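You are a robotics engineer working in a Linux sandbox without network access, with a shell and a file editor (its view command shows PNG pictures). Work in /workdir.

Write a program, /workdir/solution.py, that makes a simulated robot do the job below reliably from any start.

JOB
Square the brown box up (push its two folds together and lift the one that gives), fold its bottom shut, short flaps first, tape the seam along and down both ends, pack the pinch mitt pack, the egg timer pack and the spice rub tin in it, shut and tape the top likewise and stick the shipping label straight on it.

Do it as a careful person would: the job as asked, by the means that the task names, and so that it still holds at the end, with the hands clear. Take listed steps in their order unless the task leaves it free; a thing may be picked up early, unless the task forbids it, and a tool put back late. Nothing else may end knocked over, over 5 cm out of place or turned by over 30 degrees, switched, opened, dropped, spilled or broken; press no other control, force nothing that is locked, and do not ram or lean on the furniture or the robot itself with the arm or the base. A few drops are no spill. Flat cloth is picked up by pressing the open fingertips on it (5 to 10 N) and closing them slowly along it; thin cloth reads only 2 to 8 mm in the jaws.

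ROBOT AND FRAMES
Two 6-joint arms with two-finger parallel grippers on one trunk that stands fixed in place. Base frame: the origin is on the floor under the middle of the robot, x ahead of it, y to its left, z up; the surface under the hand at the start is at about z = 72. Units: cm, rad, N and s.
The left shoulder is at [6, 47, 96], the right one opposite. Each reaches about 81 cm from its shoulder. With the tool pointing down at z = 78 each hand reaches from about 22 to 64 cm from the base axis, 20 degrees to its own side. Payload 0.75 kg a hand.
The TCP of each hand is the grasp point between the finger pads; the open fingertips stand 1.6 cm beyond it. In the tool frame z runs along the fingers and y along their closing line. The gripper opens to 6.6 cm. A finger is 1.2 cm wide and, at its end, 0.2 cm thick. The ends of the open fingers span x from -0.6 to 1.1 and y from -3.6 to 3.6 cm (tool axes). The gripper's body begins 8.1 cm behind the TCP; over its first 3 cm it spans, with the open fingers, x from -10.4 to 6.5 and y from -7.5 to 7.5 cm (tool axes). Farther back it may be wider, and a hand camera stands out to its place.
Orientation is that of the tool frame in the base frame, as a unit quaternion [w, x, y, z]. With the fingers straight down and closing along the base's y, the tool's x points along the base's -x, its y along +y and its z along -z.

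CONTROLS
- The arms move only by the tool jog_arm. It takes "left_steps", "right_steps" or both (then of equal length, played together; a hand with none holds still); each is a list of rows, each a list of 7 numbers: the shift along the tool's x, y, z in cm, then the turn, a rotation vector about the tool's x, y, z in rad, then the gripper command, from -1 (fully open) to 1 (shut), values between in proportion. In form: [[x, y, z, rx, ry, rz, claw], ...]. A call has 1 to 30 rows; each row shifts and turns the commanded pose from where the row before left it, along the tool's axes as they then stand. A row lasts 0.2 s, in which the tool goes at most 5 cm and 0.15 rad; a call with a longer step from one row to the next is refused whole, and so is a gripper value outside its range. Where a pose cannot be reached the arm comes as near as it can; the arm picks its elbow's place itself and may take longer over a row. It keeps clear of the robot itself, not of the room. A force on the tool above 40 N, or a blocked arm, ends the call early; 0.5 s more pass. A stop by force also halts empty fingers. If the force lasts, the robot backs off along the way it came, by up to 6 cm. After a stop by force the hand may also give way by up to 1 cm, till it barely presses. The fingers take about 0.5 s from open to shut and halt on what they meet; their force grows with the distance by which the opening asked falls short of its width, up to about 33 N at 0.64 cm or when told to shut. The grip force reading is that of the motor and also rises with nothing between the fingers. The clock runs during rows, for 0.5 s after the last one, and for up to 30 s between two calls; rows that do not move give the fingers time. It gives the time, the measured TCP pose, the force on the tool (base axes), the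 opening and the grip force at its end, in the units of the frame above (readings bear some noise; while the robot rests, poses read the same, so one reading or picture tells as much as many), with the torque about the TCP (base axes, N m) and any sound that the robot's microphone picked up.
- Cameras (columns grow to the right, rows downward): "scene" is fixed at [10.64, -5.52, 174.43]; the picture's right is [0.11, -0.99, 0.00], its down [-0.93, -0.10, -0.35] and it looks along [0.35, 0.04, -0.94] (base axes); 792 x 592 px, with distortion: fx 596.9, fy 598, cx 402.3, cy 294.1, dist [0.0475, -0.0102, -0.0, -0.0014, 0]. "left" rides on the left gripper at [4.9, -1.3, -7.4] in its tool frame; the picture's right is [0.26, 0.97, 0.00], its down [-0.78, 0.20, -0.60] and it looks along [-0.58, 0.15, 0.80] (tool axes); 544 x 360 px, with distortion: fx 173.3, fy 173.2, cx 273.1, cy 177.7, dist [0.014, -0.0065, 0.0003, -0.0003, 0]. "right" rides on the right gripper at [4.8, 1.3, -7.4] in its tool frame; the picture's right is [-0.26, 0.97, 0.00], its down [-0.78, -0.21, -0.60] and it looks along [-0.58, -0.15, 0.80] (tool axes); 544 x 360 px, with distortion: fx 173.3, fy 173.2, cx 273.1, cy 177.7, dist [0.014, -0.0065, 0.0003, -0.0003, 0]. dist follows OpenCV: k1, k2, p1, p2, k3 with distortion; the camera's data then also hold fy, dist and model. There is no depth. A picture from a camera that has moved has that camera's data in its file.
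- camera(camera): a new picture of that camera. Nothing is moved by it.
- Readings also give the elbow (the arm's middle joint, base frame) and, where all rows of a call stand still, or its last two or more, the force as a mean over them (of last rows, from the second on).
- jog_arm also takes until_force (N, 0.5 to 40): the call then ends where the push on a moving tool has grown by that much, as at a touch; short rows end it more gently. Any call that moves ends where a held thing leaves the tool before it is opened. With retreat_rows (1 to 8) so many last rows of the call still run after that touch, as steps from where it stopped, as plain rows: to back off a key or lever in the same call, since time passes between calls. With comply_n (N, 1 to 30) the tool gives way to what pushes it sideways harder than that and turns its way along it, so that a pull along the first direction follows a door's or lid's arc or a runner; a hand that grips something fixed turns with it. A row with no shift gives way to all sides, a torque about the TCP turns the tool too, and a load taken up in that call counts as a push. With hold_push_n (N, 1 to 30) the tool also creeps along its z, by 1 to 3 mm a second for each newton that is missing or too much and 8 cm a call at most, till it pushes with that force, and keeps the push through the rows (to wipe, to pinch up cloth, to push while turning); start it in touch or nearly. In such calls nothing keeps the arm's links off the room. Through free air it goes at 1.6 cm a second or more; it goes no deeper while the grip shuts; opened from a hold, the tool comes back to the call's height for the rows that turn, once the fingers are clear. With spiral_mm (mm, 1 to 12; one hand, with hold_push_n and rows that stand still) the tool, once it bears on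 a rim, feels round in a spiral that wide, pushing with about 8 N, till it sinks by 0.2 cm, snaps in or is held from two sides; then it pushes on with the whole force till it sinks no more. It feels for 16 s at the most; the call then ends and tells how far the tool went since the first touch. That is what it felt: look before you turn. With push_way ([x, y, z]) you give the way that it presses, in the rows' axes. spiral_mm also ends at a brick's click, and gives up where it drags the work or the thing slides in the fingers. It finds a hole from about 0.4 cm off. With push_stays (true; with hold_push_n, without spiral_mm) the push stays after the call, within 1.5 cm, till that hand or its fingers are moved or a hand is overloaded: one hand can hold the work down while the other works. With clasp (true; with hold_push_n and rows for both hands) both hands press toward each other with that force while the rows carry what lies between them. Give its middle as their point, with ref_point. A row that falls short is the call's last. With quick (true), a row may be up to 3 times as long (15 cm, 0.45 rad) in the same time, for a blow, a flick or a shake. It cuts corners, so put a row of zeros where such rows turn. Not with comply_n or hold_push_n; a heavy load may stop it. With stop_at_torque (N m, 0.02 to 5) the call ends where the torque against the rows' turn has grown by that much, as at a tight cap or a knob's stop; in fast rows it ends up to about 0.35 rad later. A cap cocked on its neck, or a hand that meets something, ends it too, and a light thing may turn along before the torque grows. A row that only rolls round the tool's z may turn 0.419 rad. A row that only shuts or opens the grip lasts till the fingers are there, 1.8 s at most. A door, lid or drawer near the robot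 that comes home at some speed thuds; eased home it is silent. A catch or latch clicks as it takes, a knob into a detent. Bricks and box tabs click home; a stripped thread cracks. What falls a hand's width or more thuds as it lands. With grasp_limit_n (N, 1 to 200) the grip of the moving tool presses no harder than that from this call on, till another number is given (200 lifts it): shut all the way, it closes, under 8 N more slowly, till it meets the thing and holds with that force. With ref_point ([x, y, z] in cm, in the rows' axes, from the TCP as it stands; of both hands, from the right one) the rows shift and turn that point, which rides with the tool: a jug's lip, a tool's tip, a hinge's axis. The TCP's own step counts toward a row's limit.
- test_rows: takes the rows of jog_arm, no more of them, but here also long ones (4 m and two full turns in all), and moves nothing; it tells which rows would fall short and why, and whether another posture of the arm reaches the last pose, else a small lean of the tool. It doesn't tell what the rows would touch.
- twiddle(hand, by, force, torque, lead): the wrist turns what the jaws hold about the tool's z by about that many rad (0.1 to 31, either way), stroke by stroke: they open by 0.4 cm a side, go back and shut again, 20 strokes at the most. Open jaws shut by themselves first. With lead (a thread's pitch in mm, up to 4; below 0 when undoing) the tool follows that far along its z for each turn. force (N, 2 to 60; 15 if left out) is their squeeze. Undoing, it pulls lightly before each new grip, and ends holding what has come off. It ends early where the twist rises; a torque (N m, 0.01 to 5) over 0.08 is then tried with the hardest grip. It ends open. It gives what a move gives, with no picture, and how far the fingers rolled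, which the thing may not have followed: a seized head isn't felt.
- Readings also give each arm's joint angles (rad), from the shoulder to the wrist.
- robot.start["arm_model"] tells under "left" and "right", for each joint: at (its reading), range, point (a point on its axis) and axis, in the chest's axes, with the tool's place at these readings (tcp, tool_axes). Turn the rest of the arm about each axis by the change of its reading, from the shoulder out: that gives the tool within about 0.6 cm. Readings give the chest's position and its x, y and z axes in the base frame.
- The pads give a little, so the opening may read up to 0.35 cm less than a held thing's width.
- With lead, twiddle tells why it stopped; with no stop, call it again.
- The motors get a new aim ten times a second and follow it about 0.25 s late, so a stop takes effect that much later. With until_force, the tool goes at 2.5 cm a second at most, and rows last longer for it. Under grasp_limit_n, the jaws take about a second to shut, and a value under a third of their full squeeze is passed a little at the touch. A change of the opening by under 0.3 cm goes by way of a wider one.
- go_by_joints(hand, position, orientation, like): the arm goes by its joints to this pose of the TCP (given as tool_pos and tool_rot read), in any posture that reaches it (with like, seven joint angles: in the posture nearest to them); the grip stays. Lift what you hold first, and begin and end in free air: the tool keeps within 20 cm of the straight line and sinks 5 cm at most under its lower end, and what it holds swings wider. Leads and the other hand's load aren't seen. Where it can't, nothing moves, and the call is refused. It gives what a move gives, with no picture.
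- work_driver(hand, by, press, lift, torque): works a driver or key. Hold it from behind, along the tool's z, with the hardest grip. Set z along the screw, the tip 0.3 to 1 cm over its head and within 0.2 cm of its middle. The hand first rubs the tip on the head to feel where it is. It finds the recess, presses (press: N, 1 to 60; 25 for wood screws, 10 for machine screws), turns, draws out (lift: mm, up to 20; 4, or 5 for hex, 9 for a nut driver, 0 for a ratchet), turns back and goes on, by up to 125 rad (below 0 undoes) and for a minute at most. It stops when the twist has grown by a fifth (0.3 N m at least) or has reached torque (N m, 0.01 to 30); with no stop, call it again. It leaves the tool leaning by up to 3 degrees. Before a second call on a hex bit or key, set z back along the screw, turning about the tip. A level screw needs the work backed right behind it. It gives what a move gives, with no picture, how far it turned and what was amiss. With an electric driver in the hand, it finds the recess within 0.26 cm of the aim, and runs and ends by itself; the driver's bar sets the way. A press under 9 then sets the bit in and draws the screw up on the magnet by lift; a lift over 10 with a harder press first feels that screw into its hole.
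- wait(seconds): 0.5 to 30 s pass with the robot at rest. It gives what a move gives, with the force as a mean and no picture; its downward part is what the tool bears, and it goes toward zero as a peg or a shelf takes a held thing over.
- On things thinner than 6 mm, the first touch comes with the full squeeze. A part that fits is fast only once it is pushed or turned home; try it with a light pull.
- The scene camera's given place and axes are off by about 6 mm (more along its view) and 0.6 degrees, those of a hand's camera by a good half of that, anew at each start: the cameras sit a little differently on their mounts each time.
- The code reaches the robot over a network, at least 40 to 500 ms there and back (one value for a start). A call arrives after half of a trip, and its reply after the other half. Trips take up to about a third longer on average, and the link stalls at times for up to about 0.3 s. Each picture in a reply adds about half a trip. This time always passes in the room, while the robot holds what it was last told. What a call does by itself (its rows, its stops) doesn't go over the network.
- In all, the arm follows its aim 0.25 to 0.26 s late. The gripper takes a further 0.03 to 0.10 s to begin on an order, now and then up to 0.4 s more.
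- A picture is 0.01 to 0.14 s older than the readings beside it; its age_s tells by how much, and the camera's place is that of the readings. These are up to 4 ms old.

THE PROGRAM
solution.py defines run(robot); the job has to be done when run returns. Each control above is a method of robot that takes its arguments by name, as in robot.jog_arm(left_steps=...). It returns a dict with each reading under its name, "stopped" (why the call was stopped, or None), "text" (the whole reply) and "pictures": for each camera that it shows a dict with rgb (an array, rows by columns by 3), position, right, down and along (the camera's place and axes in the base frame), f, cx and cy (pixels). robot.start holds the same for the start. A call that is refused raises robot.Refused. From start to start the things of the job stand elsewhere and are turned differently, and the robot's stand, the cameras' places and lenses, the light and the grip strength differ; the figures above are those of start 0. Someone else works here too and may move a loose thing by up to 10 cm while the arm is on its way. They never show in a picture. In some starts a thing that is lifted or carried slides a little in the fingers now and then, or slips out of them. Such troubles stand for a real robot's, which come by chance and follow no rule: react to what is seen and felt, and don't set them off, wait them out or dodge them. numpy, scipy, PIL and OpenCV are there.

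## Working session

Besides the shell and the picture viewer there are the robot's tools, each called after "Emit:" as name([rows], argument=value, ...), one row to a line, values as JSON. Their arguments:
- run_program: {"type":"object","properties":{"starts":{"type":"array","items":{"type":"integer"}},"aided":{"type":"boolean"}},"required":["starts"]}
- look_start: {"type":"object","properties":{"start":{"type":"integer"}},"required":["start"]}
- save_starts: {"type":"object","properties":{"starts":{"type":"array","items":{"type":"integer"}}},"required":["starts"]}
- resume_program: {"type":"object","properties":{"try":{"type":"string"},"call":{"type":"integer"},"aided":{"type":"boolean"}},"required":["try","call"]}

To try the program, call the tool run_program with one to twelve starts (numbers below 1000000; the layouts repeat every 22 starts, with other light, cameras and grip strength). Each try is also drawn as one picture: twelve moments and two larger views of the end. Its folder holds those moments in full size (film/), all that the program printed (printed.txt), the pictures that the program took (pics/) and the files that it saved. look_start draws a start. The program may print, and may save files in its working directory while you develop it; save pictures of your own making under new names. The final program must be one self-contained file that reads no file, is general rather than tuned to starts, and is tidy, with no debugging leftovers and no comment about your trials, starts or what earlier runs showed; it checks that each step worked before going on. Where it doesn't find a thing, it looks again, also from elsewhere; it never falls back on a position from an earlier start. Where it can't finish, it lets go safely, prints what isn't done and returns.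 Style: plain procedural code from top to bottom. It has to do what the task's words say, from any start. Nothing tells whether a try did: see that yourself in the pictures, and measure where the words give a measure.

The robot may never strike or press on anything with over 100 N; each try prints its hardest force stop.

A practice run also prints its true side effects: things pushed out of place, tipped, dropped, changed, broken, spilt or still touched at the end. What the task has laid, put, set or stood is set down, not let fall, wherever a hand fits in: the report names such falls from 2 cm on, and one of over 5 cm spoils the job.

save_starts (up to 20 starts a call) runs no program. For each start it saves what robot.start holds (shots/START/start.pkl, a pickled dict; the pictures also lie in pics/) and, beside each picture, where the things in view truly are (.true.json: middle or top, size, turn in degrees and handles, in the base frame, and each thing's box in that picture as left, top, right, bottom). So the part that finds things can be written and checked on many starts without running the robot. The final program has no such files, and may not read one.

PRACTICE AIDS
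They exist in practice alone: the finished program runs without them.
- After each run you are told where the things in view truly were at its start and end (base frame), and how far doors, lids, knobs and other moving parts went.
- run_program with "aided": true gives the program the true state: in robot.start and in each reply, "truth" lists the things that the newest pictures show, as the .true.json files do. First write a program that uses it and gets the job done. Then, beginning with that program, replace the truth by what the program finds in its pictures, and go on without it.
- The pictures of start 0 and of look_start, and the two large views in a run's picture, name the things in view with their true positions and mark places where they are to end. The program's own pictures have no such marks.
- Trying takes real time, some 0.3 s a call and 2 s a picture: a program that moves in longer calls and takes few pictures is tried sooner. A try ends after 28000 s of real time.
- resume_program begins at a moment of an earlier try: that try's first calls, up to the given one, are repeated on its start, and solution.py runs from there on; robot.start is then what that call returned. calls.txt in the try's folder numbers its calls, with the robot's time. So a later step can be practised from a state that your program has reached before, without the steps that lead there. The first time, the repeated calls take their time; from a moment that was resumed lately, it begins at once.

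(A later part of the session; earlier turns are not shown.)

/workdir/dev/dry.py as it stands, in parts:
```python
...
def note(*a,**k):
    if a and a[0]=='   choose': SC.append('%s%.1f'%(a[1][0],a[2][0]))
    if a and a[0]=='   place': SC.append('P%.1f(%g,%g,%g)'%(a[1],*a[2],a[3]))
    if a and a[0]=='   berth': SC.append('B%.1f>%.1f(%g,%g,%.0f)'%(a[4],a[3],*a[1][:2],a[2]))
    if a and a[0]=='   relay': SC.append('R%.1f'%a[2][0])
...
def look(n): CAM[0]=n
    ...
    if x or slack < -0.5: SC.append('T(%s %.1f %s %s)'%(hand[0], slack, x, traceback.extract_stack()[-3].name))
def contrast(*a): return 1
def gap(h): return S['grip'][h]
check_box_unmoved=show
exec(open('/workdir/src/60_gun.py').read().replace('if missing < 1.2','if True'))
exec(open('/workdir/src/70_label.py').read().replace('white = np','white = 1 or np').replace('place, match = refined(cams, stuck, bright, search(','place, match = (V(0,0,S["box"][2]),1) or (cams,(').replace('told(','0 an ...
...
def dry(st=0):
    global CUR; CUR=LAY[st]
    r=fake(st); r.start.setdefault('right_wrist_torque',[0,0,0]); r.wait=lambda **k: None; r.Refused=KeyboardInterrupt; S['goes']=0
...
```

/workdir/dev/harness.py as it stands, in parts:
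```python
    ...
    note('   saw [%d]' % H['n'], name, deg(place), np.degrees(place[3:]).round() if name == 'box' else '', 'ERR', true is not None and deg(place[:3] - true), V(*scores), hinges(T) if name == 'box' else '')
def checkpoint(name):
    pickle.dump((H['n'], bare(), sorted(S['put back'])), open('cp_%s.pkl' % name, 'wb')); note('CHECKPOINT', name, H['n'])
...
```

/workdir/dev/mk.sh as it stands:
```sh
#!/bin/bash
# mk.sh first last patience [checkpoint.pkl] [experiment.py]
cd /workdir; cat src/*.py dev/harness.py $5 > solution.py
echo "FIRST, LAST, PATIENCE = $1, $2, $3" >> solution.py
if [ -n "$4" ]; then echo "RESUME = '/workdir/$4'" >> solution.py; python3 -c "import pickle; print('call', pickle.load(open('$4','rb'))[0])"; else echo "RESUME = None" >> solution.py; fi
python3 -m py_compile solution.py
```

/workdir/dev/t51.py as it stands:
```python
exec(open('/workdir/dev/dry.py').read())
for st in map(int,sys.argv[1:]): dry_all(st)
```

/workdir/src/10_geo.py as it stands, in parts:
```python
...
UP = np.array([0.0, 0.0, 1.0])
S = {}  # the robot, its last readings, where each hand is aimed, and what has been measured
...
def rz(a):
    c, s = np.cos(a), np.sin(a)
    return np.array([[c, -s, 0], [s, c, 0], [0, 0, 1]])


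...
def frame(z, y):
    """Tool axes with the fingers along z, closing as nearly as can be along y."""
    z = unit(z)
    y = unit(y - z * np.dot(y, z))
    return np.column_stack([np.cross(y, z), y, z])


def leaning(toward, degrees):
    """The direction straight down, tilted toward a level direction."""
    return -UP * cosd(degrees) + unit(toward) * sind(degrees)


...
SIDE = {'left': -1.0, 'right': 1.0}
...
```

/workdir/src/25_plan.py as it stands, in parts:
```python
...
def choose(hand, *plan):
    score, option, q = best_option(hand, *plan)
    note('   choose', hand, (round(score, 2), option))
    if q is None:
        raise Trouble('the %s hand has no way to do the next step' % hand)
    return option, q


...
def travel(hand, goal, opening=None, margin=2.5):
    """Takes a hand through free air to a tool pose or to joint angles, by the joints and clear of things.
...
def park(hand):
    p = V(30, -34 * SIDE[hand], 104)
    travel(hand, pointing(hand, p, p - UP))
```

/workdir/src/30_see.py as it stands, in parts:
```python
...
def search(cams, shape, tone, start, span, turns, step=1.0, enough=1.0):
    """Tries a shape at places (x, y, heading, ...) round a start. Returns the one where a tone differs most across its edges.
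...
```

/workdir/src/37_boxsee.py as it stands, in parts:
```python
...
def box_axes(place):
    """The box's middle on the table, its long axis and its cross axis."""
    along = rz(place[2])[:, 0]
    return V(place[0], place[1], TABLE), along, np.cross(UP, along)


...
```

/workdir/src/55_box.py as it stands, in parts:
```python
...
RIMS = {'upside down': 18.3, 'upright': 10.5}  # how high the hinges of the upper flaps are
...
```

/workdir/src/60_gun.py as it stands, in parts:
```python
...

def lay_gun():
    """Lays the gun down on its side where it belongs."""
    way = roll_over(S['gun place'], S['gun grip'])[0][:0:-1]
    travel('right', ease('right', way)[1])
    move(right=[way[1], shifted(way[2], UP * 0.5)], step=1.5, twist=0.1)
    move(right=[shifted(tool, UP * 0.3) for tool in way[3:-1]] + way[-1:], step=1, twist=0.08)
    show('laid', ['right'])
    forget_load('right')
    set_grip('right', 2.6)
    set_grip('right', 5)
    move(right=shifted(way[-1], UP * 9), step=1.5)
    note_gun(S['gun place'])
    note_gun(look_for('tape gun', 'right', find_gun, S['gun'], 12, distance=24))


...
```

```bash
cd /workdir && python3 - <<'E'
p='dev/harness.py'; s=open(p).read()
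s=s.replace("def checkpoint(name):","""def peek():
    middle, along, across = box_axes(S['box']); top = RIMS[S['stance']]
    for hand, sign in (('right', 1), ('left', -1)):
        def way(o):
            out, lat, ang, lean = o
            x = rz(np.radians(ang)) @ along * sign
            z = leaning(-x, lean)
            return [(middle + along * sign * out + across * lat + UP * (top + 5), frame(z, np.cross(z, x)))]
        opts = [(out, lat * -SIDE[hand], ang * sign * -SIDE[hand], lean) for out in ((18, 16, 14) if sign > 0 else (13, 11)) for lat in (4, 9) for ang in (20, 45) for lean in (0, -15, 15)]
        try:
            o, q = choose(hand, way, opts, (), 6.6); travel(hand, q, 6.6); look(hand); note('   peek', hand, H['n']); park(hand)
        except Trouble as e: note('   peek failed', hand, e)
def checkpoint(name):""")
open(p,'w').write(s)
p='src/60_gun.py'; s=open(p).read()
s=s.replace("        lay_gun()\n    springs","        lay_gun()\n        peek()\n    springs")
open(p,'w').write(s)
p='dev/dry.py'; s=open(p).read()
s=s.replace("def contrast(*a): return 1\n","def contrast(*a): return 1\nimport re; exec(re.search(r'def peek.*?(?=def checkpoint)', open('/workdir/dev/harness.py').read(), re.S).group(0).replace(\"note('   peek failed', hand, e)\", 'print(e)'))\n")
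open(p,'w').write(s)
E
timeout 500 python3 dev/t51.py 0 9; dev/mk.sh 0 17 5; cat src/55_box.py
```

```text
0 6s 2:B-0.0>0.8(40,-10,-90) | 3:P1.0(38,-11,-88) | 5:P1.0(39.5,-14,3) | 6:P1.0(39.5,-14,3) | 7:P1.3(40,-14,0) | 8:P1.2(37,-14,0) | 9:P1.2(38,-24,0) | 11:R0.5 | 12:R0.6 | 13:P1.0(38,-15,-88) | 14:P0.9(40.5,-14,3) | 15:P0.9(40.5,-14,3)
9 11s 2:B0.7>1.0(38,-17,-90) | 3:P1.0(38,-15,-88) | 5:P1.0(39.5,-14,3) | 6:P1.0(39.5,-14,3) | 7:P1.3(40,-14,0) | 8:P0.9(35.5,-17,0) | 9:P1.2(38,-27,0) | 10:R0.7 | 11:R0.5 | 12:R0.6 | 13:P1.0(38,-15,-88) | 14:P0.9(40.5,-14,3) | 15:P0.9(40.5,-14,3)


# ---------------------------------------------------------------- turning the box and creasing its flaps

RIMS = {'upside down': 18.3, 'upright': 10.5}  # how high the hinges of the upper flaps are
CROSSWISE = V(0, 0, -np.pi / 2)


def footprint(place, near=LONG, far=LONG, half=WIDE):
    """Points round the foot of the box, and a little way up its walls."""
    R, at = standing(place)
    ring = edge_points(ring_edges(rectangle(-near, far, -half, half)), 2)[0]
    ring = np.vstack([ring, rectangle(-near, far, -half, half)]) @ R.T + at
    return np.vstack([ring + UP * z for z in (0.4, 6)])


def best_place(wanted, xs, ys, headings, ease_at, margin=2.0):
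    """The place nearest to a wanted one where the box stands free and the arms work with ease, or else the best."""
    places = [V(x, y, np.radians(heading)) for x in xs for y in ys for heading in headings]
    around, best = room(['table', 'box']), (0, None)
    for place in sorted(places, key=lambda place: np.linalg.norm((place - wanted) * V(1, 1, 25))):
        free = clearance(footprint(place), around) / margin
        if free > best[0] + 0.03:
            best = max(best, (min(free, ease_at(place)), place), key=lambda entry: entry[0])
        if best[0] > 0.8:
            break
    if best[1] is None:
        raise Trouble('there is no room for the box')
    note('   place', round(best[0], 2), best[1][:2], np.degrees(best[1][2]).round())
    return best[1]


def wall_grasp(hand, style, point, heading, swing, out):
    """An open hand with one fingertip so far out from a point and the other, which keeps the wall square, a little more."""
    lean, offset, side = style
    along = rz(heading)[:, 0]
    outward = along * SIDE[hand]
    radial = UP * cosd(swing + offset) + np.cross(UP, along) * sind(swing + offset)
    spread = np.cross(radial, along)
    R = turn(np.cross(spread, outward), 3) @ frame(-outward * cosd(lean) - radial * sind(lean), side * SIDE[hand] * spread)
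    return at_tip(point + outward * out, R, -3.4 * side * SIDE[hand])


def clasp_plan(hand, stops):
    """The arguments of choose for one hand's way through stops, the arguments of wall_grasp."""
    styles = [(lean, offset, side) for lean in (40, 48, 32, 24) for offset in (0, -12, 12) for side in (1, -1)]
    return hand, lambda style: [wall_grasp(hand, style, *stop) for stop in stops], styles, ['box'], 6.6


def clasp_along(stops, legs):
    """Clasps the box by its long walls with both open hands and takes it through stops.

    Each leg tells up to which stop a move goes, and at what pace.
    """
    ways, first = {}, 2
    for hand in HANDS:
        plan = clasp_plan(hand, stops)
        style, q = choose(*plan)
        travel(hand, q, 6.6)
        ways[hand] = plan[1](style)
    check_box_unmoved()
    move(**both(lambda hand: ways[hand][1]), step=1.5)
    settle(*HANDS)
    for last, step in legs:
        move(**both(lambda hand: ways[hand][first:last + 1]), step=step, twist=0.1)
        th('clasp %d' % last)
        first = last + 1


def turning_stops(place, goal, start, end, near, low=0.0):
    """The stops that clasp the box, let it swing near end up as it rises, and set it down at goal.

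    start and end tell how far it reaches below its middle before and after; the fingertips are so much
    nearer and lower than the middle, so that it hangs straight under them.
    """
    def stop(angle, lift, out):
        at = place + (goal - place) * angle / 90 + CROSSWISE
        middle, _, across = box_axes(at)
        height = (start - low) * cosd(angle) + (end + near) * sind(angle)
        point = middle - across * np.interp(angle, (0, 90), (near, low)) + UP * (height + lift)
        return point, at[2], angle - 45, WIDE + 0.4 + out

    top = np.hypot(start - low, end + near) - end - near + 1.5
    stops = [stop(0, 0, 4.5), stop(0, 0, 2), stop(0, 0, -1.3)] + [stop(angle, 1.5, -1.3) for angle in range(10, 61, 10)]
    return stops + [stop(75, top + 0.3, -1.3), stop(90, top, -1.3), stop(90, -0.2, -1.3), stop(90, -0.2, 2.5)]


def shove_box(goal):
    """Slides the box to a place between both hands."""
    def stop(place, out):
        return box_axes(place)[0] + UP * (RIMS[S['stance']] - 3.5), place[2] - np.pi / 2, 0, WIDE + 0.4 + out

    stops = [stop(S['box'], out) for out in (4.5, 2, -1.5)] + [stop(goal, -1.5), stop(goal, 2.5)]
    clasp_along(stops, ((2, 0.6), (3, 0.8), (4, 0.6)))


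def tip_up(place, goal):
    """Pinches the upper near flap of the lying box, tips the box up over its far edge, and stands it at goal."""
    ends = [np.r_[(box_axes(at)[0] + box_axes(at)[2] * far)[:2], at[2]] for at, far in ((place, HIGH + FLAP), (goal, -WIDE))]

    def pinch(style, angle, share=1, lift=0):
        pitch, swing, side = style
        R, edge = standing(ends[0] + (ends[1] - ends[0]) * share, lift)
        point = edge + R @ turn((1, 0, 0), -angle) @ V(0, 2 - 2 * (HIGH + FLAP), 2 * WIDE - 0.2)
        return at_tip(point, R @ turn((1, 0, 0), -max(angle, pitch)) @ frame(V(-sind(swing), cosd(swing), 0), UP * side))

    def way(style):
        stops = ((0, 0, 0), (8, 0, 0), (16, 0, 0), (24, 0.05, 1), (32, 0.25, 2.5), (42, 0.55, 2.5), (52, 0.85, 2.5), (60, 1, 2),
                 (64,), (72,), (81,), (90,))
        tools = [pinch(style, *stop) for stop in stops]
        return [shifted(tools[0], -tools[0][1][:, 2] * 5), *tools, shifted(tools[-1], -tools[-1][1][:, 2] * 6)]

    styles = [(pitch, swing, side) for pitch in (15, 22, 30) for swing in (30, 15, 38, 0) for side in (1, -1)]
    style, q = choose('right', way, styles, ['box'], 4.0)
    tools = way(style)
    park('left')
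    travel('right', q, 4.0)
    check_box_unmoved()
    settle('right')
    move(right=tools[1], step=1)
    set_grip('right', 1.7)
    move(right=tools[2:4], step=1)
    set_grip('right', 0)
    th('pinched')
    check_grip('right', 'flap', 0.1, 1.5)
    move(right=tools[4:9], step=1.2, twist=0.08)
    th('tip 60')
    move(right=tools[9:-1], step=0.8, twist=0.08)
    th('tip 90')
    set_grip('right', 4.0)
    move(right=tools[-1], step=1.5)


def turn_box(goal, stance, action):
    """Turns the box a quarter over into a stance, unless an earlier go has done so."""
    before, after = (S['box'], S['stance']), (box_numbers(goal), stance)
    if S['goes'] and find_box(before, after):
        return
    action(S['box'][:3], goal)
    if find_box(after, before):
        raise Trouble('the box did not turn over')


def stand_upside_down():
    turn_box(short_flap_place(RIMS['upside down']), 'upside down', tip_up)


def quarter_turn(stance, x, *measures):
    """Turns the box over its far edge between both hands, and stands it about so far ahead."""
    def ease_at(goal):
        stops = turning_stops(S['box'][:3], goal, *measures)
        return 0.3 + min(best_option(*clasp_plan(hand, stops))[0] for hand in HANDS)

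    def swing(place, goal):
        clasp_along(turning_stops(place, goal, *measures), ((2, 0.6), (5, 1), (8, 1), (10, 1), (11, 0.6), (12, 0.6)))

    turn_box(best_place(V(x, max(S['box'][1], -15), 0), (x, x - 1.5), range(-20, -10), (0, 6), ease_at), stance, swing)


def stand_on_end():
    quarter_turn('on its end', 40, HIGH + FLAP + 0.1, LONG, 8, 1.35)


def stand_upright():
    quarter_turn('upright', 37, LONG, HIGH + 0.4, 3.5)


def slide_box(goal):
    """Pinches a long flap with the right hand and slides the box to a place, keeping it off what stands around."""
    start, rim, around = S['box'][:3], RIMS[S['stance']], room(['table', 'box'])

    def route(aside):
        stops = [start, start + aside, goal + aside, goal]
        return [a + (b - a) * k / 8 for a, b in zip(stops, stops[1:]) for k in range(1, 9) if (b - a).any()]

    def free(aside):
        return min(2, *[clearance(footprint(at), around) for at in route(aside)[2:-2]]) - 0.05 * np.linalg.norm(aside)

    places = route(max((V(x, y, 0) for x in (0, 2) for y in (0, -1.5, -3, -4.5, -6, 2)), key=free))

    def pinch(at, side, height=0.0):
        middle, _, across = box_axes(at)
        return middle - across * 8.2 + UP * (rim + FLAP - 1.6 + height), frame(-UP, side * across)

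    def way(side):
        return [pinch(start, side, 5), pinch(start, side)] + [pinch(at, side) for at in places] + [pinch(goal, side, 5)]

    side, q = choose('right', way, (1, -1), ['box'], 5.0)
    travel('right', q, 5.0)
    check_box_unmoved()
    settle('right')
    move(right=way(side)[1], step=1.2)
    set_grip('right', 0)
    check_grip('right', 'flap', 0.1, 1.5)
    move(right=way(side)[2:-1], step=1.0, twist=0.08)
    show('slid', ['right'])
    set_grip('right', 4.0)
    move(right=way(side)[-1], step=1.5)


def bring_box(goal, within=1.2, degrees=3):
    """Slides the box, as often as it takes, to a place."""
    for _ in range(3):
        off = S['box'][:3] - goal
        if np.hypot(*off[:2]) < within and abs(off[2]) < np.radians(degrees):
            return
        (slide_box if S['box'][6:].max() < np.radians(15) else shove_box)(goal)
        find_box((np.r_[goal, S['box'][3:]], S['stance']), (S['box'], S['stance']))


def flap_push(place, rim, short, hand, side, angle, off=0.0):
    """The tool pose with the fingertips on a flap that is folded by this angle, or so far off it."""
    middle, along, across = box_axes(place)
    outward = (along if short else -across) * SIDE[hand]
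    flap, face = UP * cosd(angle) - outward * sind(angle), outward * cosd(angle) + UP * sind(angle)
    radius = 4.2 if short else np.interp(angle, (0, 12, 45, 90), (7.2, 6.5, 5.5, 5.8))
    R = frame(leaning(-outward, np.interp(angle, (0, 150), (50, 15)) if short else 45), np.cross(outward, UP) * side)
    hinge = middle + (outward * 12 + UP * (rim - 0.6) if short else outward * 8 + UP * (rim - 0.2))
    return at_tip(hinge + flap * radius + face * (0.75 + off), R)


FOLDS = {True: (0, 15, 30, 45, 60, 90, 120, 155), False: (0, 6, 12, 18, 24, 30, 37, 45, 55, 65, 77, 91)}


def fold_plan(place, rim, short, hand):
    """The arguments of choose for one hand's part in folding the short or the long flaps."""
    def way(side):
        pushes = [flap_push(place, rim, short, hand, side, *stop) for stop in [(0, 3), (0, 2)] + [(a,) for a in FOLDS[short]]]
        return [shifted(pushes[0], UP * 4)] + pushes[1:]

    return hand, way, (1, -1), ['box'], 2.0 if short else 3.0


def fold_ease(place, rim, short):
    return min(best_option(*fold_plan(place, rim, short, hand))[0] for hand in HANDS)


def short_flap_place(rim):
    wanted = V(38, np.clip(S['box'][1], -15, -10), np.radians(-88))
    return best_place(wanted, (35, 36.5, 38), range(-21, -7), (-88, -82, -76, -70), lambda place: fold_ease(place, rim, True))


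def fold(short):
    """Folds the short or the long pair of flaps, one with each hand, and holds them till the creases have set.

    The short flaps are bent well past shut, so that they stay down; the long ones come back to half shut.
    On these the fingertips slide toward the hinges as they push, which presses the box on the table.
    """
    place, rim, angles, sides = S['box'][:3], RIMS[S['stance']], FOLDS[short], {}

    def pushing(hand, *stop):
        return flap_push(place, rim, short, hand, sides[hand], *stop)

    for hand in HANDS:
        plan = fold_plan(place, rim, short, hand)
        sides[hand], q = choose(*plan)
        travel(hand, q, plan[-1])
    check_box_unmoved()
    move(**both(lambda hand: pushing(hand, 0, 2)), step=1.5)
    settle(*HANDS)
    for last, angle in zip(angles[:1] + angles, angles):
        move(**both(lambda hand: [pushing(hand, a) for a in np.linspace(last, angle, 4)[1:]]), step=0.6)
        bear_up(*HANDS, reach=0 if short else np.interp(angle, (37, 55, 75), (3.3, 1.0, 0)))
    th('folded')
    relax(*HANDS)
    S['robot'].wait(seconds=30)
    back = (135, 115, 95, 75) if short else (75, 55, 40)
    move(**both(lambda hand: [pushing(hand, a) for a in back] + [pushing(hand, back[-1], 11 if short else 5)]), step=1.5)


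def fold_short_flaps():
    rim = RIMS[S['stance']]
    if S['goes']:
        find_box((S['box'], S['stance']))
    if fold_ease(S['box'], rim, True) < 0.25 or abs(S['box'][0] - 37) > 4.5:
        bring_box(short_flap_place(rim), 1.5, 5)
    fold(True)
    if find_box(*[(np.r_[S['box'][:4], np.radians([*short, 0, 0])], S['stance']) for short in ((90, 90), (0, 90), (90, 0))]):
        raise Trouble('a short flap still stands')


def fold_long_flaps():
    if S['goes']:
        find_box((S['box'], S['stance']))
    bring_box(taping_place(RIMS[S['stance']]), 1.2 + S['goes'], 3 + 2 * S['goes'])
    fold(False)
    find_box(*[(np.r_[S['box'][:4], np.radians([90, 90, *long])], S['stance']) for long in ((50, 50), (10, 50), (50, 10), (10, 10))])
    if S['box'][6:].min() < np.radians(35):
        raise Trouble('a long flap does not stay half shut')
```

Emit:
run_program(starts=[53,64,45,48,49,52,55,59,61,63,65], aided=true)

```text
start 53: the program ran to its end; ended at 1528 s after 695 calls; force stops 0; side effects: none; picture: runs/085_start53/film.png
truly, at the start (base frame, cm): brown box middle [39.0, -17.0, 72.2], turned -82.0 degrees; pinch mitt pack middle [43.5, 6.0, 74.4], turned -8.0 degrees; brown box inside top [34.6, -17.6, 80.3], turned -82.0 degrees; egg timer pack middle [44.1, 15.0, 74.2], turned -4.0 degrees; spice rub tin middle [44.8, 24.2, 74.4], turned -4.0 degrees; shipping label middle [63.0, 12.7, 79.5], turned -72.0 degrees; prize tray middle [44.1, 15.0, 72.4], turned -4.0 degrees; brown box left bottom flap middle [29.8, -14.3, 72.8], turned to 0.0 degrees (shut 90.0, open 0.0); brown box left wall middle [38.5, -13.0, 72.8], turned to 2.0 degrees (shut 90.0, open 0.0); brown box front bottom flap middle [30.0, -18.3, 72.2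], turned to 0.0 degrees (shut 90.0, open 0.0); label feeder middle [65.5, 13.5, 75.7], turned -72.0 degrees; brown box left top flap middle [47.1, -11.7, 72.8], turned to 0.0 degrees (shut 90.0, open 0.0); brown box front top flap middle [48.1, -15.7, 72.2], turned to 0.0 degrees (shut 90.0, open 0.0); brown box back bottom flap middle [32.3, -34.1, 73.1], turned to 0.0 degrees (shut 90.0, open 0.0); brown box back wall middle [41.3, -32.8, 73.1], turned to 178.0 degrees (shut 90.0, open 0.0); brown box back top flap middle [50.4, -31.5, 73.1], turned to 0.0 degrees (shut 90.0, open 0.0)
truly, at the end (base frame, cm): brown box middle [42.1, -22.3, 77.2], turned -177.0 degrees; shipping label middle [41.3, -10.1, 82.5], turned -86.0 degrees; brown box front top flap middle [41.9, -18.3, 82.3], turned to 90.2 degrees (shut 90.0, open 0.0); brown box right top flap middle [33.4, -14.5, 81.8], turned to 91.4 degrees (shut 90.0, open 0.0); brown box right wall middle [29.3, -14.8, 77.2], turned to 88.7 degrees (shut 90.0, open 0.0); brown box back top flap middle [41.1, -10.1, 82.3], turned to 90.3 degrees (shut 90.0, open 0.0); brown box left top flap middle [49.6, -13.8, 81.9], turned to 90.1 degrees (shut 90.0, open 0.0); red tape gun middle [44.9, -52.1, 74.9], turned 5.0 degrees; prize tray middle [44.1, 15.0, 72.4], turned -4.0 degrees; brown box back wall middle [40.9, -6.0, 77.2], turned to 91.3 degrees (shut 90.0, open 0.0); brown box left wall middle [53.7, -13.5, 77.2], turned to 88.7 degrees (shut 90.0, open 0.0)
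truly, parts that move: brown box left bottom flap turns from 90 (shut) to 0 (open) degrees: 0 at the start, 0 to 141.1 on the way, 89.8 at the end; brown box left wall turns from 90 (shut) to 0 (open) degrees: 2 at the start, 2 to 135 on the way, 88.7 at the end; brown box front bottom flap turns from 90 (shut) to 0 (open) degrees: 0 at the start, -2.3 to 90.3 on the way, 90 at the end; brown box left top flap turns from 90 (shut) to 0 (open) degrees: 0 at the start, 0 to 143.6 on the way, 90.1 at the end; brown box front top flap turns from 90 (shut) to 0 (open) degrees: 0 at the start, -2.4 to 90.4 on the way, 90.2 at the end; brown box back bottom flap turns from 90 (shut) to 0 (open) degrees: 0 at the start, -8 to 90.3 on the way, 90 at the end; brown box back wall turns from 90 (shut) to 0 (open) degrees: 178 at the start, 45 to 178 on the way, 91.3 at the end; brown box back top flap turns from 90 (shut) to 0 (open) degrees: 0 at the start, -1.3 to 90.4 on the way, 90.3 at the end
The box is packed, taped and labelled.

start 64: the program ran to its end; ended at 1614 s after 737 calls; force stops 0; side effects: none; picture: runs/085_start64/film.png
truly, at the start (base frame, cm): brown box middle [28.3, -30.8, 72.2], turned -68.0 degrees; pinch mitt pack middle [36.7, 0.6, 74.4], turned 11.0 degrees; brown box inside top [24.1, -32.5, 80.3], turned -68.0 degrees; egg timer pack middle [34.5, 9.3, 74.2], turned 14.0 degrees; spice rub tin middle [32.2, 18.2, 74.4], turned 14.0 degrees; shipping label middle [53.8, 2.1, 79.5], turned -79.0 degrees; prize tray middle [34.5, 9.3, 72.4], turned 14.0 degrees; brown box back top flap middle [42.7, -42.3, 73.1], turned to 0.0 degrees (shut 90.0, open 0.0); brown box front top flap middle [36.8, -27.5, 72.2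], turned to 0.0 degrees (shut 90.0, open 0.0); brown box back wall middle [34.2, -45.7, 73.1], turned to 178.0 degrees (shut 90.0, open 0.0); box leaflet middle [70.1, -32.2, 85.3], turned -87.0 degrees; brown box left top flap middle [34.9, -23.9, 72.8], turned to 0.0 degrees (shut 90.0, open 0.0); label feeder middle [56.3, 2.6, 75.7], turned -79.0 degrees; brown box left wall middle [26.8, -27.1, 72.8], turned to 2.0 degrees (shut 90.0, open 0.0); brown box back bottom flap middle [25.7, -49.1, 73.1], turned to 0.0 degrees (shut 90.0, open 0.0); red tape gun middle [34.4, -64.6, 74.9], turned 7.0 degrees
truly, at the end (base frame, cm): brown box middle [42.0, -24.4, 77.2], turned -175.0 degrees; shipping label middle [40.4, -11.8, 82.5], turned -86.0 degrees; brown box front top flap middle [41.6, -20.3, 82.3], turned to 90.2 degrees (shut 90.0, open 0.0); brown box right top flap middle [32.9, -16.8, 81.9], turned to 90.0 degrees (shut 90.0, open 0.0); brown box right wall middle [28.8, -17.3, 77.2], turned to 87.7 degrees (shut 90.0, open 0.0); brown box back top flap middle [40.3, -12.2, 82.3], turned to 90.3 degrees (shut 90.0, open 0.0); brown box left top flap middle [49.1, -15.7, 81.9], turned to 90.0 degrees (shut 90.0, open 0.0); brown box back wall middle [39.9, -8.1, 77.2], turned to 92.3 degrees (shut 90.0, open 0.0); brown box left wall middle [53.1, -15.2, 77.2], turned to 87.7 degrees (shut 90.0, open 0.0); prize tray middle [34.5, 9.3, 72.4], turned 14.0 degrees; red tape gun middle [34.2, -65.2, 74.9], turned 6.0 degrees
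truly, parts that move: brown box back top flap turns from 90 (shut) to 0 (open) degrees: 0 at the start, -1.7 to 90.3 on the way, 90.3 at the end; brown box front top flap turns from 90 (shut) to 0 (open) degrees: 0 at the start, -2 to 90.3 on the way, 90.2 at the end; brown box back wall turns from 90 (shut) to 0 (open) degrees: 178 at the start, 46.2 to 178 on the way, 92.3 at the end; brown box left top flap turns from 90 (shut) to 0 (open) degrees: 0 at the start, -0.2 to 147.3 on the way, 90 at the end; brown box left wall turns from 90 (shut) to 0 (open) degrees: 2 at the start, 2 to 133.8 on the way, 87.7 at the end; brown box back bottom flap turns from 90 (shut) to 0 (open) degrees: 0 at the start, -7.4 to 90.3 on the way, 90 at the end; brown box left bottom flap turns from 90 (shut) to 0 (open) degrees: 0 at the start, 0 to 149.5 on the way, 89.8 at the end; brown box front bottom flap turns from 90 (shut) to 0 (open) degrees: 0 at the start, -0.9 to 90.4 on the way, 90 at the end
The box is packed, taped and labelled.

start 45: the program ran to its end; ended at 1755 s after 734 calls; force stops 0; side effects: none; picture: runs/085_start45/film.png
truly, at the start (base frame, cm): brown box middle [39.4, -10.2, 72.2], turned -76.0 degrees; pinch mitt pack middle [34.1, 19.3, 74.4], turned -40.0 degrees; brown box inside top [35.0, -11.2, 80.3], turned -76.0 degrees; egg timer pack middle [39.4, 26.6, 74.2], turned -36.0 degrees; spice rub tin middle [44.9, 34.0, 74.4], turned -36.0 degrees; shipping label middle [63.0, 20.2, 79.5], turned -68.0 degrees; brown box left bottom flap middle [29.9, -8.3, 72.8], turned to 0.0 degrees (shut 90.0, open 0.0); brown box front bottom flap middle [30.5, -12.3, 72.2], turned to 0.0 degrees (shut 90.0, open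 0.0); brown box left wall middle [38.4, -6.3, 72.8], turned to 2.0 degrees (shut 90.0, open 0.0); brown box left top flap middle [46.9, -4.2, 72.8], turned to 0.0 degrees (shut 90.0, open 0.0); brown box front top flap middle [48.2, -8.0, 72.2], turned to 0.0 degrees (shut 90.0, open 0.0); prize tray middle [39.4, 26.6, 72.4], turned -36.0 degrees; brown box back bottom flap middle [34.3, -27.9, 73.1], turned to 0.0 degrees (shut 90.0, open 0.0); brown box back wall middle [43.1, -25.7, 73.1], turned to 178.0 degrees (shut 90.0, open 0.0); brown box right bottom flap middle [35.6, -31.7, 72.5], turned to -0.0 degrees (shut 90.0, open 0.0); brown box right wall middle [44.1, -29.6, 72.5], turned to 2.0 degrees (shut 90.0, open 0.0)
truly, at the end (base frame, cm): brown box middle [41.8, -22.2, 77.2], turned -178.0 degrees; shipping label middle [41.3, -9.6, 82.5], turned -86.0 degrees; brown box front top flap middle [41.7, -18.1, 82.3], turned to 90.1 degrees (shut 90.0, open 0.0); brown box right top flap middle [33.1, -14.1, 81.9], turned to 90.0 degrees (shut 90.0, open 0.0); brown box right wall middle [29.0, -14.4, 77.2], turned to 87.6 degrees (shut 90.0, open 0.0); prize tray middle [39.4, 26.5, 72.4], turned -36.0 degrees; brown box back top flap middle [40.8, -9.9, 82.3], turned to 90.3 degrees (shut 90.0, open 0.0); brown box left top flap middle [49.3, -13.9, 81.9], turned to 90.0 degrees (shut 90.0, open 0.0); red tape gun middle [45.7, -51.6, 74.9], turned 20.0 degrees; brown box back wall middle [40.7, -5.8, 77.2], turned to 92.4 degrees (shut 90.0, open 0.0); brown box left wall middle [53.4, -13.6, 77.2], turned to 87.6 degrees (shut 90.0, open 0.0)
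truly, parts that move: brown box left bottom flap turns from 90 (shut) to 0 (open) degrees: 0 at the start, 0 to 147.7 on the way, 89.7 at the end; brown box front bottom flap turns from 90 (shut) to 0 (open) degrees: 0 at the start, -2.1 to 90.3 on the way, 90 at the end; brown box left wall turns from 90 (shut) to 0 (open) degrees: 2 at the start, 2 to 135 on the way, 87.6 at the end; brown box left top flap turns from 90 (shut) to 0 (open) degrees: 0 at the start, 0 to 144.8 on the way, 90 at the end; brown box front top flap turns from 90 (shut) to 0 (open) degrees: 0 at the start, -2.1 to 90.3 on the way, 90.1 at the end; brown box back bottom flap turns from 90 (shut) to 0 (open) degrees: 0 at the start, -7.4 to 90.3 on the way, 90 at the end; brown box back wall turns from 90 (shut) to 0 (open) degrees: 178 at the start, 45 to 178 on the way, 92.4 at the end; brown box right bottom flap turns from 90 (shut) to 0 (open) degrees: -0 at the start, -0 to 148.3 on the way, 89.7 at the end
Trouble: the box did not open
The box is packed, taped and labelled.

start 48: the program ran to its end; ended at 1617 s after 714 calls; force stops 1, the hardest at 44 N; side effects: none; picture: runs/085_start48/film.png
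truly, at the start (base frame, cm): brown box middle [37.0, -8.9, 72.2], turned -95.0 degrees; pinch mitt pack middle [42.4, 15.3, 74.4], turned 18.0 degrees; brown box inside top [32.6, -8.5, 80.3], turned -95.0 degrees; egg timer pack middle [39.2, 23.6, 74.2], turned 21.0 degrees; spice rub tin middle [35.8, 32.2, 74.4], turned 21.0 degrees; shipping label middle [65.5, 20.1, 79.5], turned -74.0 degrees; brown box left wall middle [37.4, -4.9, 72.8], turned to 2.0 degrees (shut 90.0, open 0.0); brown box left bottom flap middle [28.7, -4.1, 72.8], turned to 0.0 degrees (shut 90.0, open 0.0); brown box front bottom flap middle [27.9, -8.1, 72.2], turned to 0.0 degrees (shut 90.0, open 0.0); brown box left top flap middle [46.1, -5.7, 72.8], turned to 0.0 degrees (shut 90.0, open 0.0); brown box front top flap middle [46.1, -9.8, 72.2], turned to 0.0 degrees (shut 90.0, open 0.0); prize tray middle [39.2, 23.6, 72.4], turned 21.0 degrees; brown box back wall middle [35.5, -24.8, 73.1], turned to 178.0 degrees (shut 90.0, open 0.0); brown box back bottom flap middle [26.4, -24.0, 73.1], turned to 0.0 degrees (shut 90.0, open 0.0); brown box back top flap middle [44.6, -25.7, 73.1], turned to 0.0 degrees (shut 90.0, open 0.0); brown box right wall middle [35.2, -28.9, 72.5], turned to 2.0 degrees (shut 90.0, open 0.0)
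truly, at the end (base frame, cm): brown box middle [41.3, -21.9, 77.2], turned -178.0 degrees; shipping label middle [40.4, -9.5, 82.5], turned -86.0 degrees; brown box front top flap middle [41.1, -17.8, 82.3], turned to 90.1 degrees (shut 90.0, open 0.0); brown box right top flap middle [32.5, -13.9, 81.9], turned to 90.1 degrees (shut 90.0, open 0.0); brown box right wall middle [28.5, -14.2, 77.2], turned to 87.6 degrees (shut 90.0, open 0.0); brown box back top flap middle [40.2, -9.6, 82.3], turned to 90.3 degrees (shut 90.0, open 0.0); prize tray middle [39.2, 23.6, 72.4], turned 21.0 degrees; red tape gun middle [44.2, -45.0, 74.9], turned 0.0 degrees; brown box left top flap middle [48.8, -13.6, 81.8], turned to 91.6 degrees (shut 90.0, open 0.0); brown box front bottom flap middle [41.1, -17.8, 72.2], turned to 90.0 degrees (shut 90.0, open 0.0); brown box back wall middle [40.0, -5.6, 77.2], turned to 92.4 degrees (shut 90.0, open 0.0); brown box left wall middle [52.8, -13.3, 77.2], turned to 87.6 degrees (shut 90.0, open 0.0)
truly, parts that move: brown box left wall turns from 90 (shut) to 0 (open) degrees: 2 at the start, 2 to 135 on the way, 87.6 at the end; brown box left bottom flap turns from 90 (shut) to 0 (open) degrees: 0 at the start, 0 to 153.4 on the way, 89.8 at the end; brown box front bottom flap turns from 90 (shut) to 0 (open) degrees: 0 at the start, -2.1 to 90.4 on the way, 90 at the end; brown box left top flap turns from 90 (shut) to 0 (open) degrees: 0 at the start, 0 to 150.8 on the way, 91.6 at the end; brown box front top flap turns from 90 (shut) to 0 (open) degrees: 0 at the start, -0.9 to 90.3 on the way, 90.1 at the end; brown box back wall turns from 90 (shut) to 0 (open) degrees: 178 at the start, 45 to 178 on the way, 92.4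 at the end; brown box back bottom flap turns from 90 (shut) to 0 (open) degrees: 0 at the start, -8.4 to 90.3 on the way, 90 at the end; brown box back top flap turns from 90 (shut) to 0 (open) degrees: 0 at the start, -1.4 to 90.3 on the way, 90.3 at the end
Trouble: a move was stopped: stopped in row 4 (right hand): the force on the tool passed its limit at 44 N (the readings are from after the stop); the commanded pose is now the measured one
The box is packed, taped and labelled.

start 49: the program ran to its end; ended at 1878 s after 860 calls; force stops 0; side effects: none; picture: runs/085_start49/film.png
truly, at the start (base frame, cm): brown box middle [39.8, -8.1, 72.2], turned -87.0 degrees; pinch mitt pack middle [47.1, 19.1, 74.4], turned 32.0 degrees; brown box inside top [35.3, -8.4, 80.3], turned -87.0 degrees; egg timer pack middle [41.8, 26.4, 74.2], turned 36.0 degrees; spice rub tin middle [36.4, 33.8, 74.4], turned 36.0 degrees; shipping label middle [63.7, 25.6, 79.5], turned -73.0 degrees; brown box left bottom flap middle [30.8, -4.6, 72.8], turned to 0.0 degrees (shut 90.0, open 0.0); brown box front bottom flap middle [30.6, -8.7, 72.2], turned to 0.0 degrees (shut 90.0, open 0.0); brown box left wall middle [39.5, -4.1, 72.8], turned to 2.0 degrees (shut 90.0, open 0.0); prize tray middle [41.8, 26.4, 72.4], turned 36.0 degrees; brown box back bottom flap middle [31.6, -24.6, 73.1], turned to 0.0 degrees (shut 90.0, open 0.0); brown box left top flap middle [48.3, -3.6, 72.8], turned to 0.0 degrees (shut 90.0, open 0.0); brown box back wall middle [40.7, -24.1, 73.1], turned to 178.0 degrees (shut 90.0, open 0.0); brown box front top flap middle [48.9, -7.6, 72.2], turned to 0.0 degrees (shut 90.0, open 0.0); brown box back top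 flap middle [49.8, -23.6, 73.1], turned to 0.0 degrees (shut 90.0, open 0.0); label feeder middle [66.2, 26.4, 75.7], turned -73.0 degrees
truly, at the end (base frame, cm): brown box middle [41.6, -22.0, 77.2], turned -179.0 degrees; shipping label middle [40.7, -17.9, 82.5], turned -89.0 degrees; brown box front top flap middle [41.5, -18.0, 82.3], turned to 90.3 degrees (shut 90.0, open 0.0); brown box right top flap middle [33.0, -13.8, 81.6], turned to 93.8 degrees (shut 90.0, open 0.0); red tape gun middle [40.2, -43.5, 74.9], turned 9.0 degrees; brown box right wall middle [29.0, -14.0, 77.2], turned to 87.8 degrees (shut 90.0, open 0.0); brown box back top flap middle [40.8, -9.7, 82.3], turned to 90.1 degrees (shut 90.0, open 0.0); prize tray middle [41.8, 26.4, 72.4], turned 36.0 degrees; brown box left top flap middle [49.3, -13.9, 81.9], turned to 90.0 degrees (shut 90.0, open 0.0); brown box back wall middle [40.8, -5.7, 77.2], turned to 92.2 degrees (shut 90.0, open 0.0); brown box left wall middle [53.4, -13.7, 77.2], turned to 87.8 degrees (shut 90.0, open 0.0)
truly, parts that move: brown box left bottom flap turns from 90 (shut) to 0 (open) degrees: 0 at the start, 0 to 154.8 on the way, 90.6 at the end; brown box front bottom flap turns from 90 (shut) to 0 (open) degrees: 0 at the start, -2.2 to 90.4 on the way, 90 at the end; brown box left wall turns from 90 (shut) to 0 (open) degrees: 2 at the start, 2 to 135 on the way, 87.8 at the end; brown box back bottom flap turns from 90 (shut) to 0 (open) degrees: 0 at the start, -8.7 to 90.4 on the way, 90 at the end; brown box left top flap turns from 90 (shut) to 0 (open) degrees: 0 at the start, 0 to 143.3 on the way, 90 at the end; brown box back wall turns from 90 (shut) to 0 (open) degrees: 178 at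 the start, 45 to 178 on the way, 92.2 at the end; brown box front top flap turns from 90 (shut) to 0 (open) degrees: 0 at the start, -3.3 to 90.3 on the way, 90.3 at the end; brown box back top flap turns from 90 (shut) to 0 (open) degrees: 0 at the start, -0.7 to 90.4 on the way, 90.1 at the end
Trouble: the egg timer pack has been moved
Trouble: the box slides away from the tape gun
The box is packed, taped and labelled.

start 52: the program ran to its end; ended at 1513 s after 676 calls; force stops 0; side effects: none; picture: runs/085_start52/film.png
truly, at the start (base frame, cm): brown box middle [43.7, -8.9, 72.2], turned -87.0 degrees; pinch mitt pack middle [44.3, 13.6, 74.4], turned 19.0 degrees; brown box inside top [39.2, -9.1, 80.3], turned -87.0 degrees; egg timer pack middle [40.7, 21.9, 74.2], turned 23.0 degrees; spice rub tin middle [37.2, 30.3, 74.4], turned 23.0 degrees; shipping label middle [67.0, 22.5, 79.5], turned -112.0 degrees; brown box front bottom flap middle [34.6, -9.4, 72.2], turned to 0.0 degrees (shut 90.0, open 0.0); brown box left bottom flap middle [34.7, -5.3, 72.8], turned to 0.0 degrees (shut 90.0, open 0.0); brown box back bottom flap middle [35.4, -25.3, 73.1], turned to 0.0 degrees (shut 90.0, open 0.0); brown box left wall middle [43.5, -4.9, 72.8], turned to 2.0 degrees (shut 90.0, open 0.0); brown box back wall middle [44.5, -24.9, 73.1], turned to 178.0 degrees (shut 90.0, open 0.0); prize tray middle [40.7, 21.9, 72.4], turned 23.0 degrees; brown box right bottom flap middle [36.0, -29.3, 72.5], turned to -0.0 degrees (shut 90.0, open 0.0); brown box right wall middle [44.8, -28.9, 72.5], turned to 2.0 degrees (shut 90.0, open 0.0); brown box front top flap middle [52.8, -8.4, 72.2], turned to 0.0 degrees (shut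 90.0, open 0.0); brown box left top flap middle [52.2, -4.4, 72.8], turned to 0.0 degrees (shut 90.0, open 0.0)
truly, at the end (base frame, cm): brown box middle [41.7, -22.3, 77.2], turned -178.0 degrees; shipping label middle [40.9, -9.9, 82.5], turned -88.0 degrees; brown box front top flap middle [41.6, -18.2, 82.3], turned to 90.1 degrees (shut 90.0, open 0.0); brown box right top flap middle [33.1, -14.3, 81.7], turned to 93.5 degrees (shut 90.0, open 0.0); brown box right wall middle [29.0, -14.5, 77.2], turned to 88.1 degrees (shut 90.0, open 0.0); brown box back top flap middle [40.8, -10.0, 82.3], turned to 90.4 degrees (shut 90.0, open 0.0); red tape gun middle [41.7, -46.4, 74.9], turned -21.0 degrees; prize tray middle [40.7, 21.9, 72.4], turned 23.0 degrees; brown box front bottom flap middle [41.6, -18.2, 72.2], turned to 90.0 degrees (shut 90.0, open 0.0); brown box back wall middle [40.7, -6.0, 77.2], turned to 91.9 degrees (shut 90.0, open 0.0); brown box left wall middle [53.4, -13.8, 77.2], turned to 88.1 degrees (shut 90.0, open 0.0)
truly, parts that move: brown box front bottom flap turns from 90 (shut) to 0 (open) degrees: 0 at the start, -1.3 to 90.5 on the way, 90 at the end; brown box left bottom flap turns from 90 (shut) to 0 (open) degrees: 0 at the start, 0 to 154.3 on the way, 90.3 at the end; brown box back bottom flap turns from 90 (shut) to 0 (open) degrees: 0 at the start, -8.5 to 90.4 on the way, 90 at the end; brown box left wall turns from 90 (shut) to 0 (open) degrees: 2 at the start, 2 to 135 on the way, 88.1 at the end; brown box back wall turns from 90 (shut) to 0 (open) degrees: 178 at the start, 45 to 178 on the way, 91.9 at the end; brown box right bottom flap turns from 90 (shut) to 0 (open) degrees: -0 at the start, -0 to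 153.7 on the way, 89.9 at the end; brown box right wall turns from 90 (shut) to 0 (open) degrees: 2 at the start, 2 to 135 on the way, 88.1 at the end; brown box front top flap turns from 90 (shut) to 0 (open) degrees: 0 at the start, -2.1 to 90.3 on the way, 90.1 at the end
The box is packed, taped and labelled.

start 55: the program ran to its end; ended at 1545 s after 704 calls; force stops 0; side effects: none; picture: runs/085_start55/film.png
truly, at the start (base frame, cm): brown box middle [39.1, -9.1, 72.2], turned -92.0 degrees; pinch mitt pack middle [35.9, 18.4, 74.4], turned -95.0 degrees; brown box inside top [34.7, -8.9, 80.3], turned -92.0 degrees; egg timer pack middle [44.9, 18.2, 74.2], turned -91.0 degrees; spice rub tin middle [54.1, 18.0, 74.4], turned -91.0 degrees; shipping label middle [65.0, 18.5, 79.5], turned -87.0 degrees; brown box left bottom flap middle [30.5, -4.8, 72.8], turned to 0.0 degrees (shut 90.0, open 0.0); brown box left wall middle [39.2, -5.1, 72.8], turned to 2.0 degrees (shut 90.0, open 0.0); brown box front bottom flap middle [30.0, -8.8, 72.2], turned to 0.0 degrees (shut 90.0, open 0.0); brown box left top flap middle [48.0, -5.3, 72.8], turned to 0.0 degrees (shut 90.0, open 0.0); brown box front top flap middle [48.3, -9.3, 72.2], turned to 0.0 degrees (shut 90.0, open 0.0); brown box back wall middle [38.7, -25.0, 73.1], turned to 178.0 degrees (shut 90.0, open 0.0); brown box back bottom flap middle [29.6, -24.8, 73.1], turned to 0.0 degrees (shut 90.0, open 0.0); prize tray middle [44.9, 18.2, 72.4], turned -91.0 degrees; brown box back top flap middle [47.8, -25.3, 73.1], turned to 0.0 degrees (shut 90.0, open 0.0); label feeder middle [67.5, 18.6, 75.7], turned -87.0 degrees
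truly, at the end (base frame, cm): brown box middle [41.8, -22.0, 77.2], turned -178.0 degrees; shipping label middle [41.1, -9.9, 82.5], turned -88.0 degrees; brown box front top flap middle [41.7, -17.9, 82.3], turned to 90.1 degrees (shut 90.0, open 0.0); brown box right top flap middle [33.1, -13.9, 81.9], turned to 90.0 degrees (shut 90.0, open 0.0); brown box right wall middle [29.1, -14.2, 77.2], turned to 87.6 degrees (shut 90.0, open 0.0); brown box back top flap middle [40.8, -9.7, 82.3], turned to 90.3 degrees (shut 90.0, open 0.0); red tape gun middle [44.1, -46.8, 74.9], turned -15.0 degrees; brown box left top flap middle [49.4, -13.8, 81.8], turned to 92.2 degrees (shut 90.0, open 0.0); prize tray middle [45.0, 18.2, 72.4], turned -91.0 degrees; brown box back wall middle [40.7, -5.7, 77.2], turned to 92.4 degrees (shut 90.0, open 0.0); brown box left wall middle [53.4, -13.5, 77.2], turned to 87.6 degrees (shut 90.0, open 0.0)
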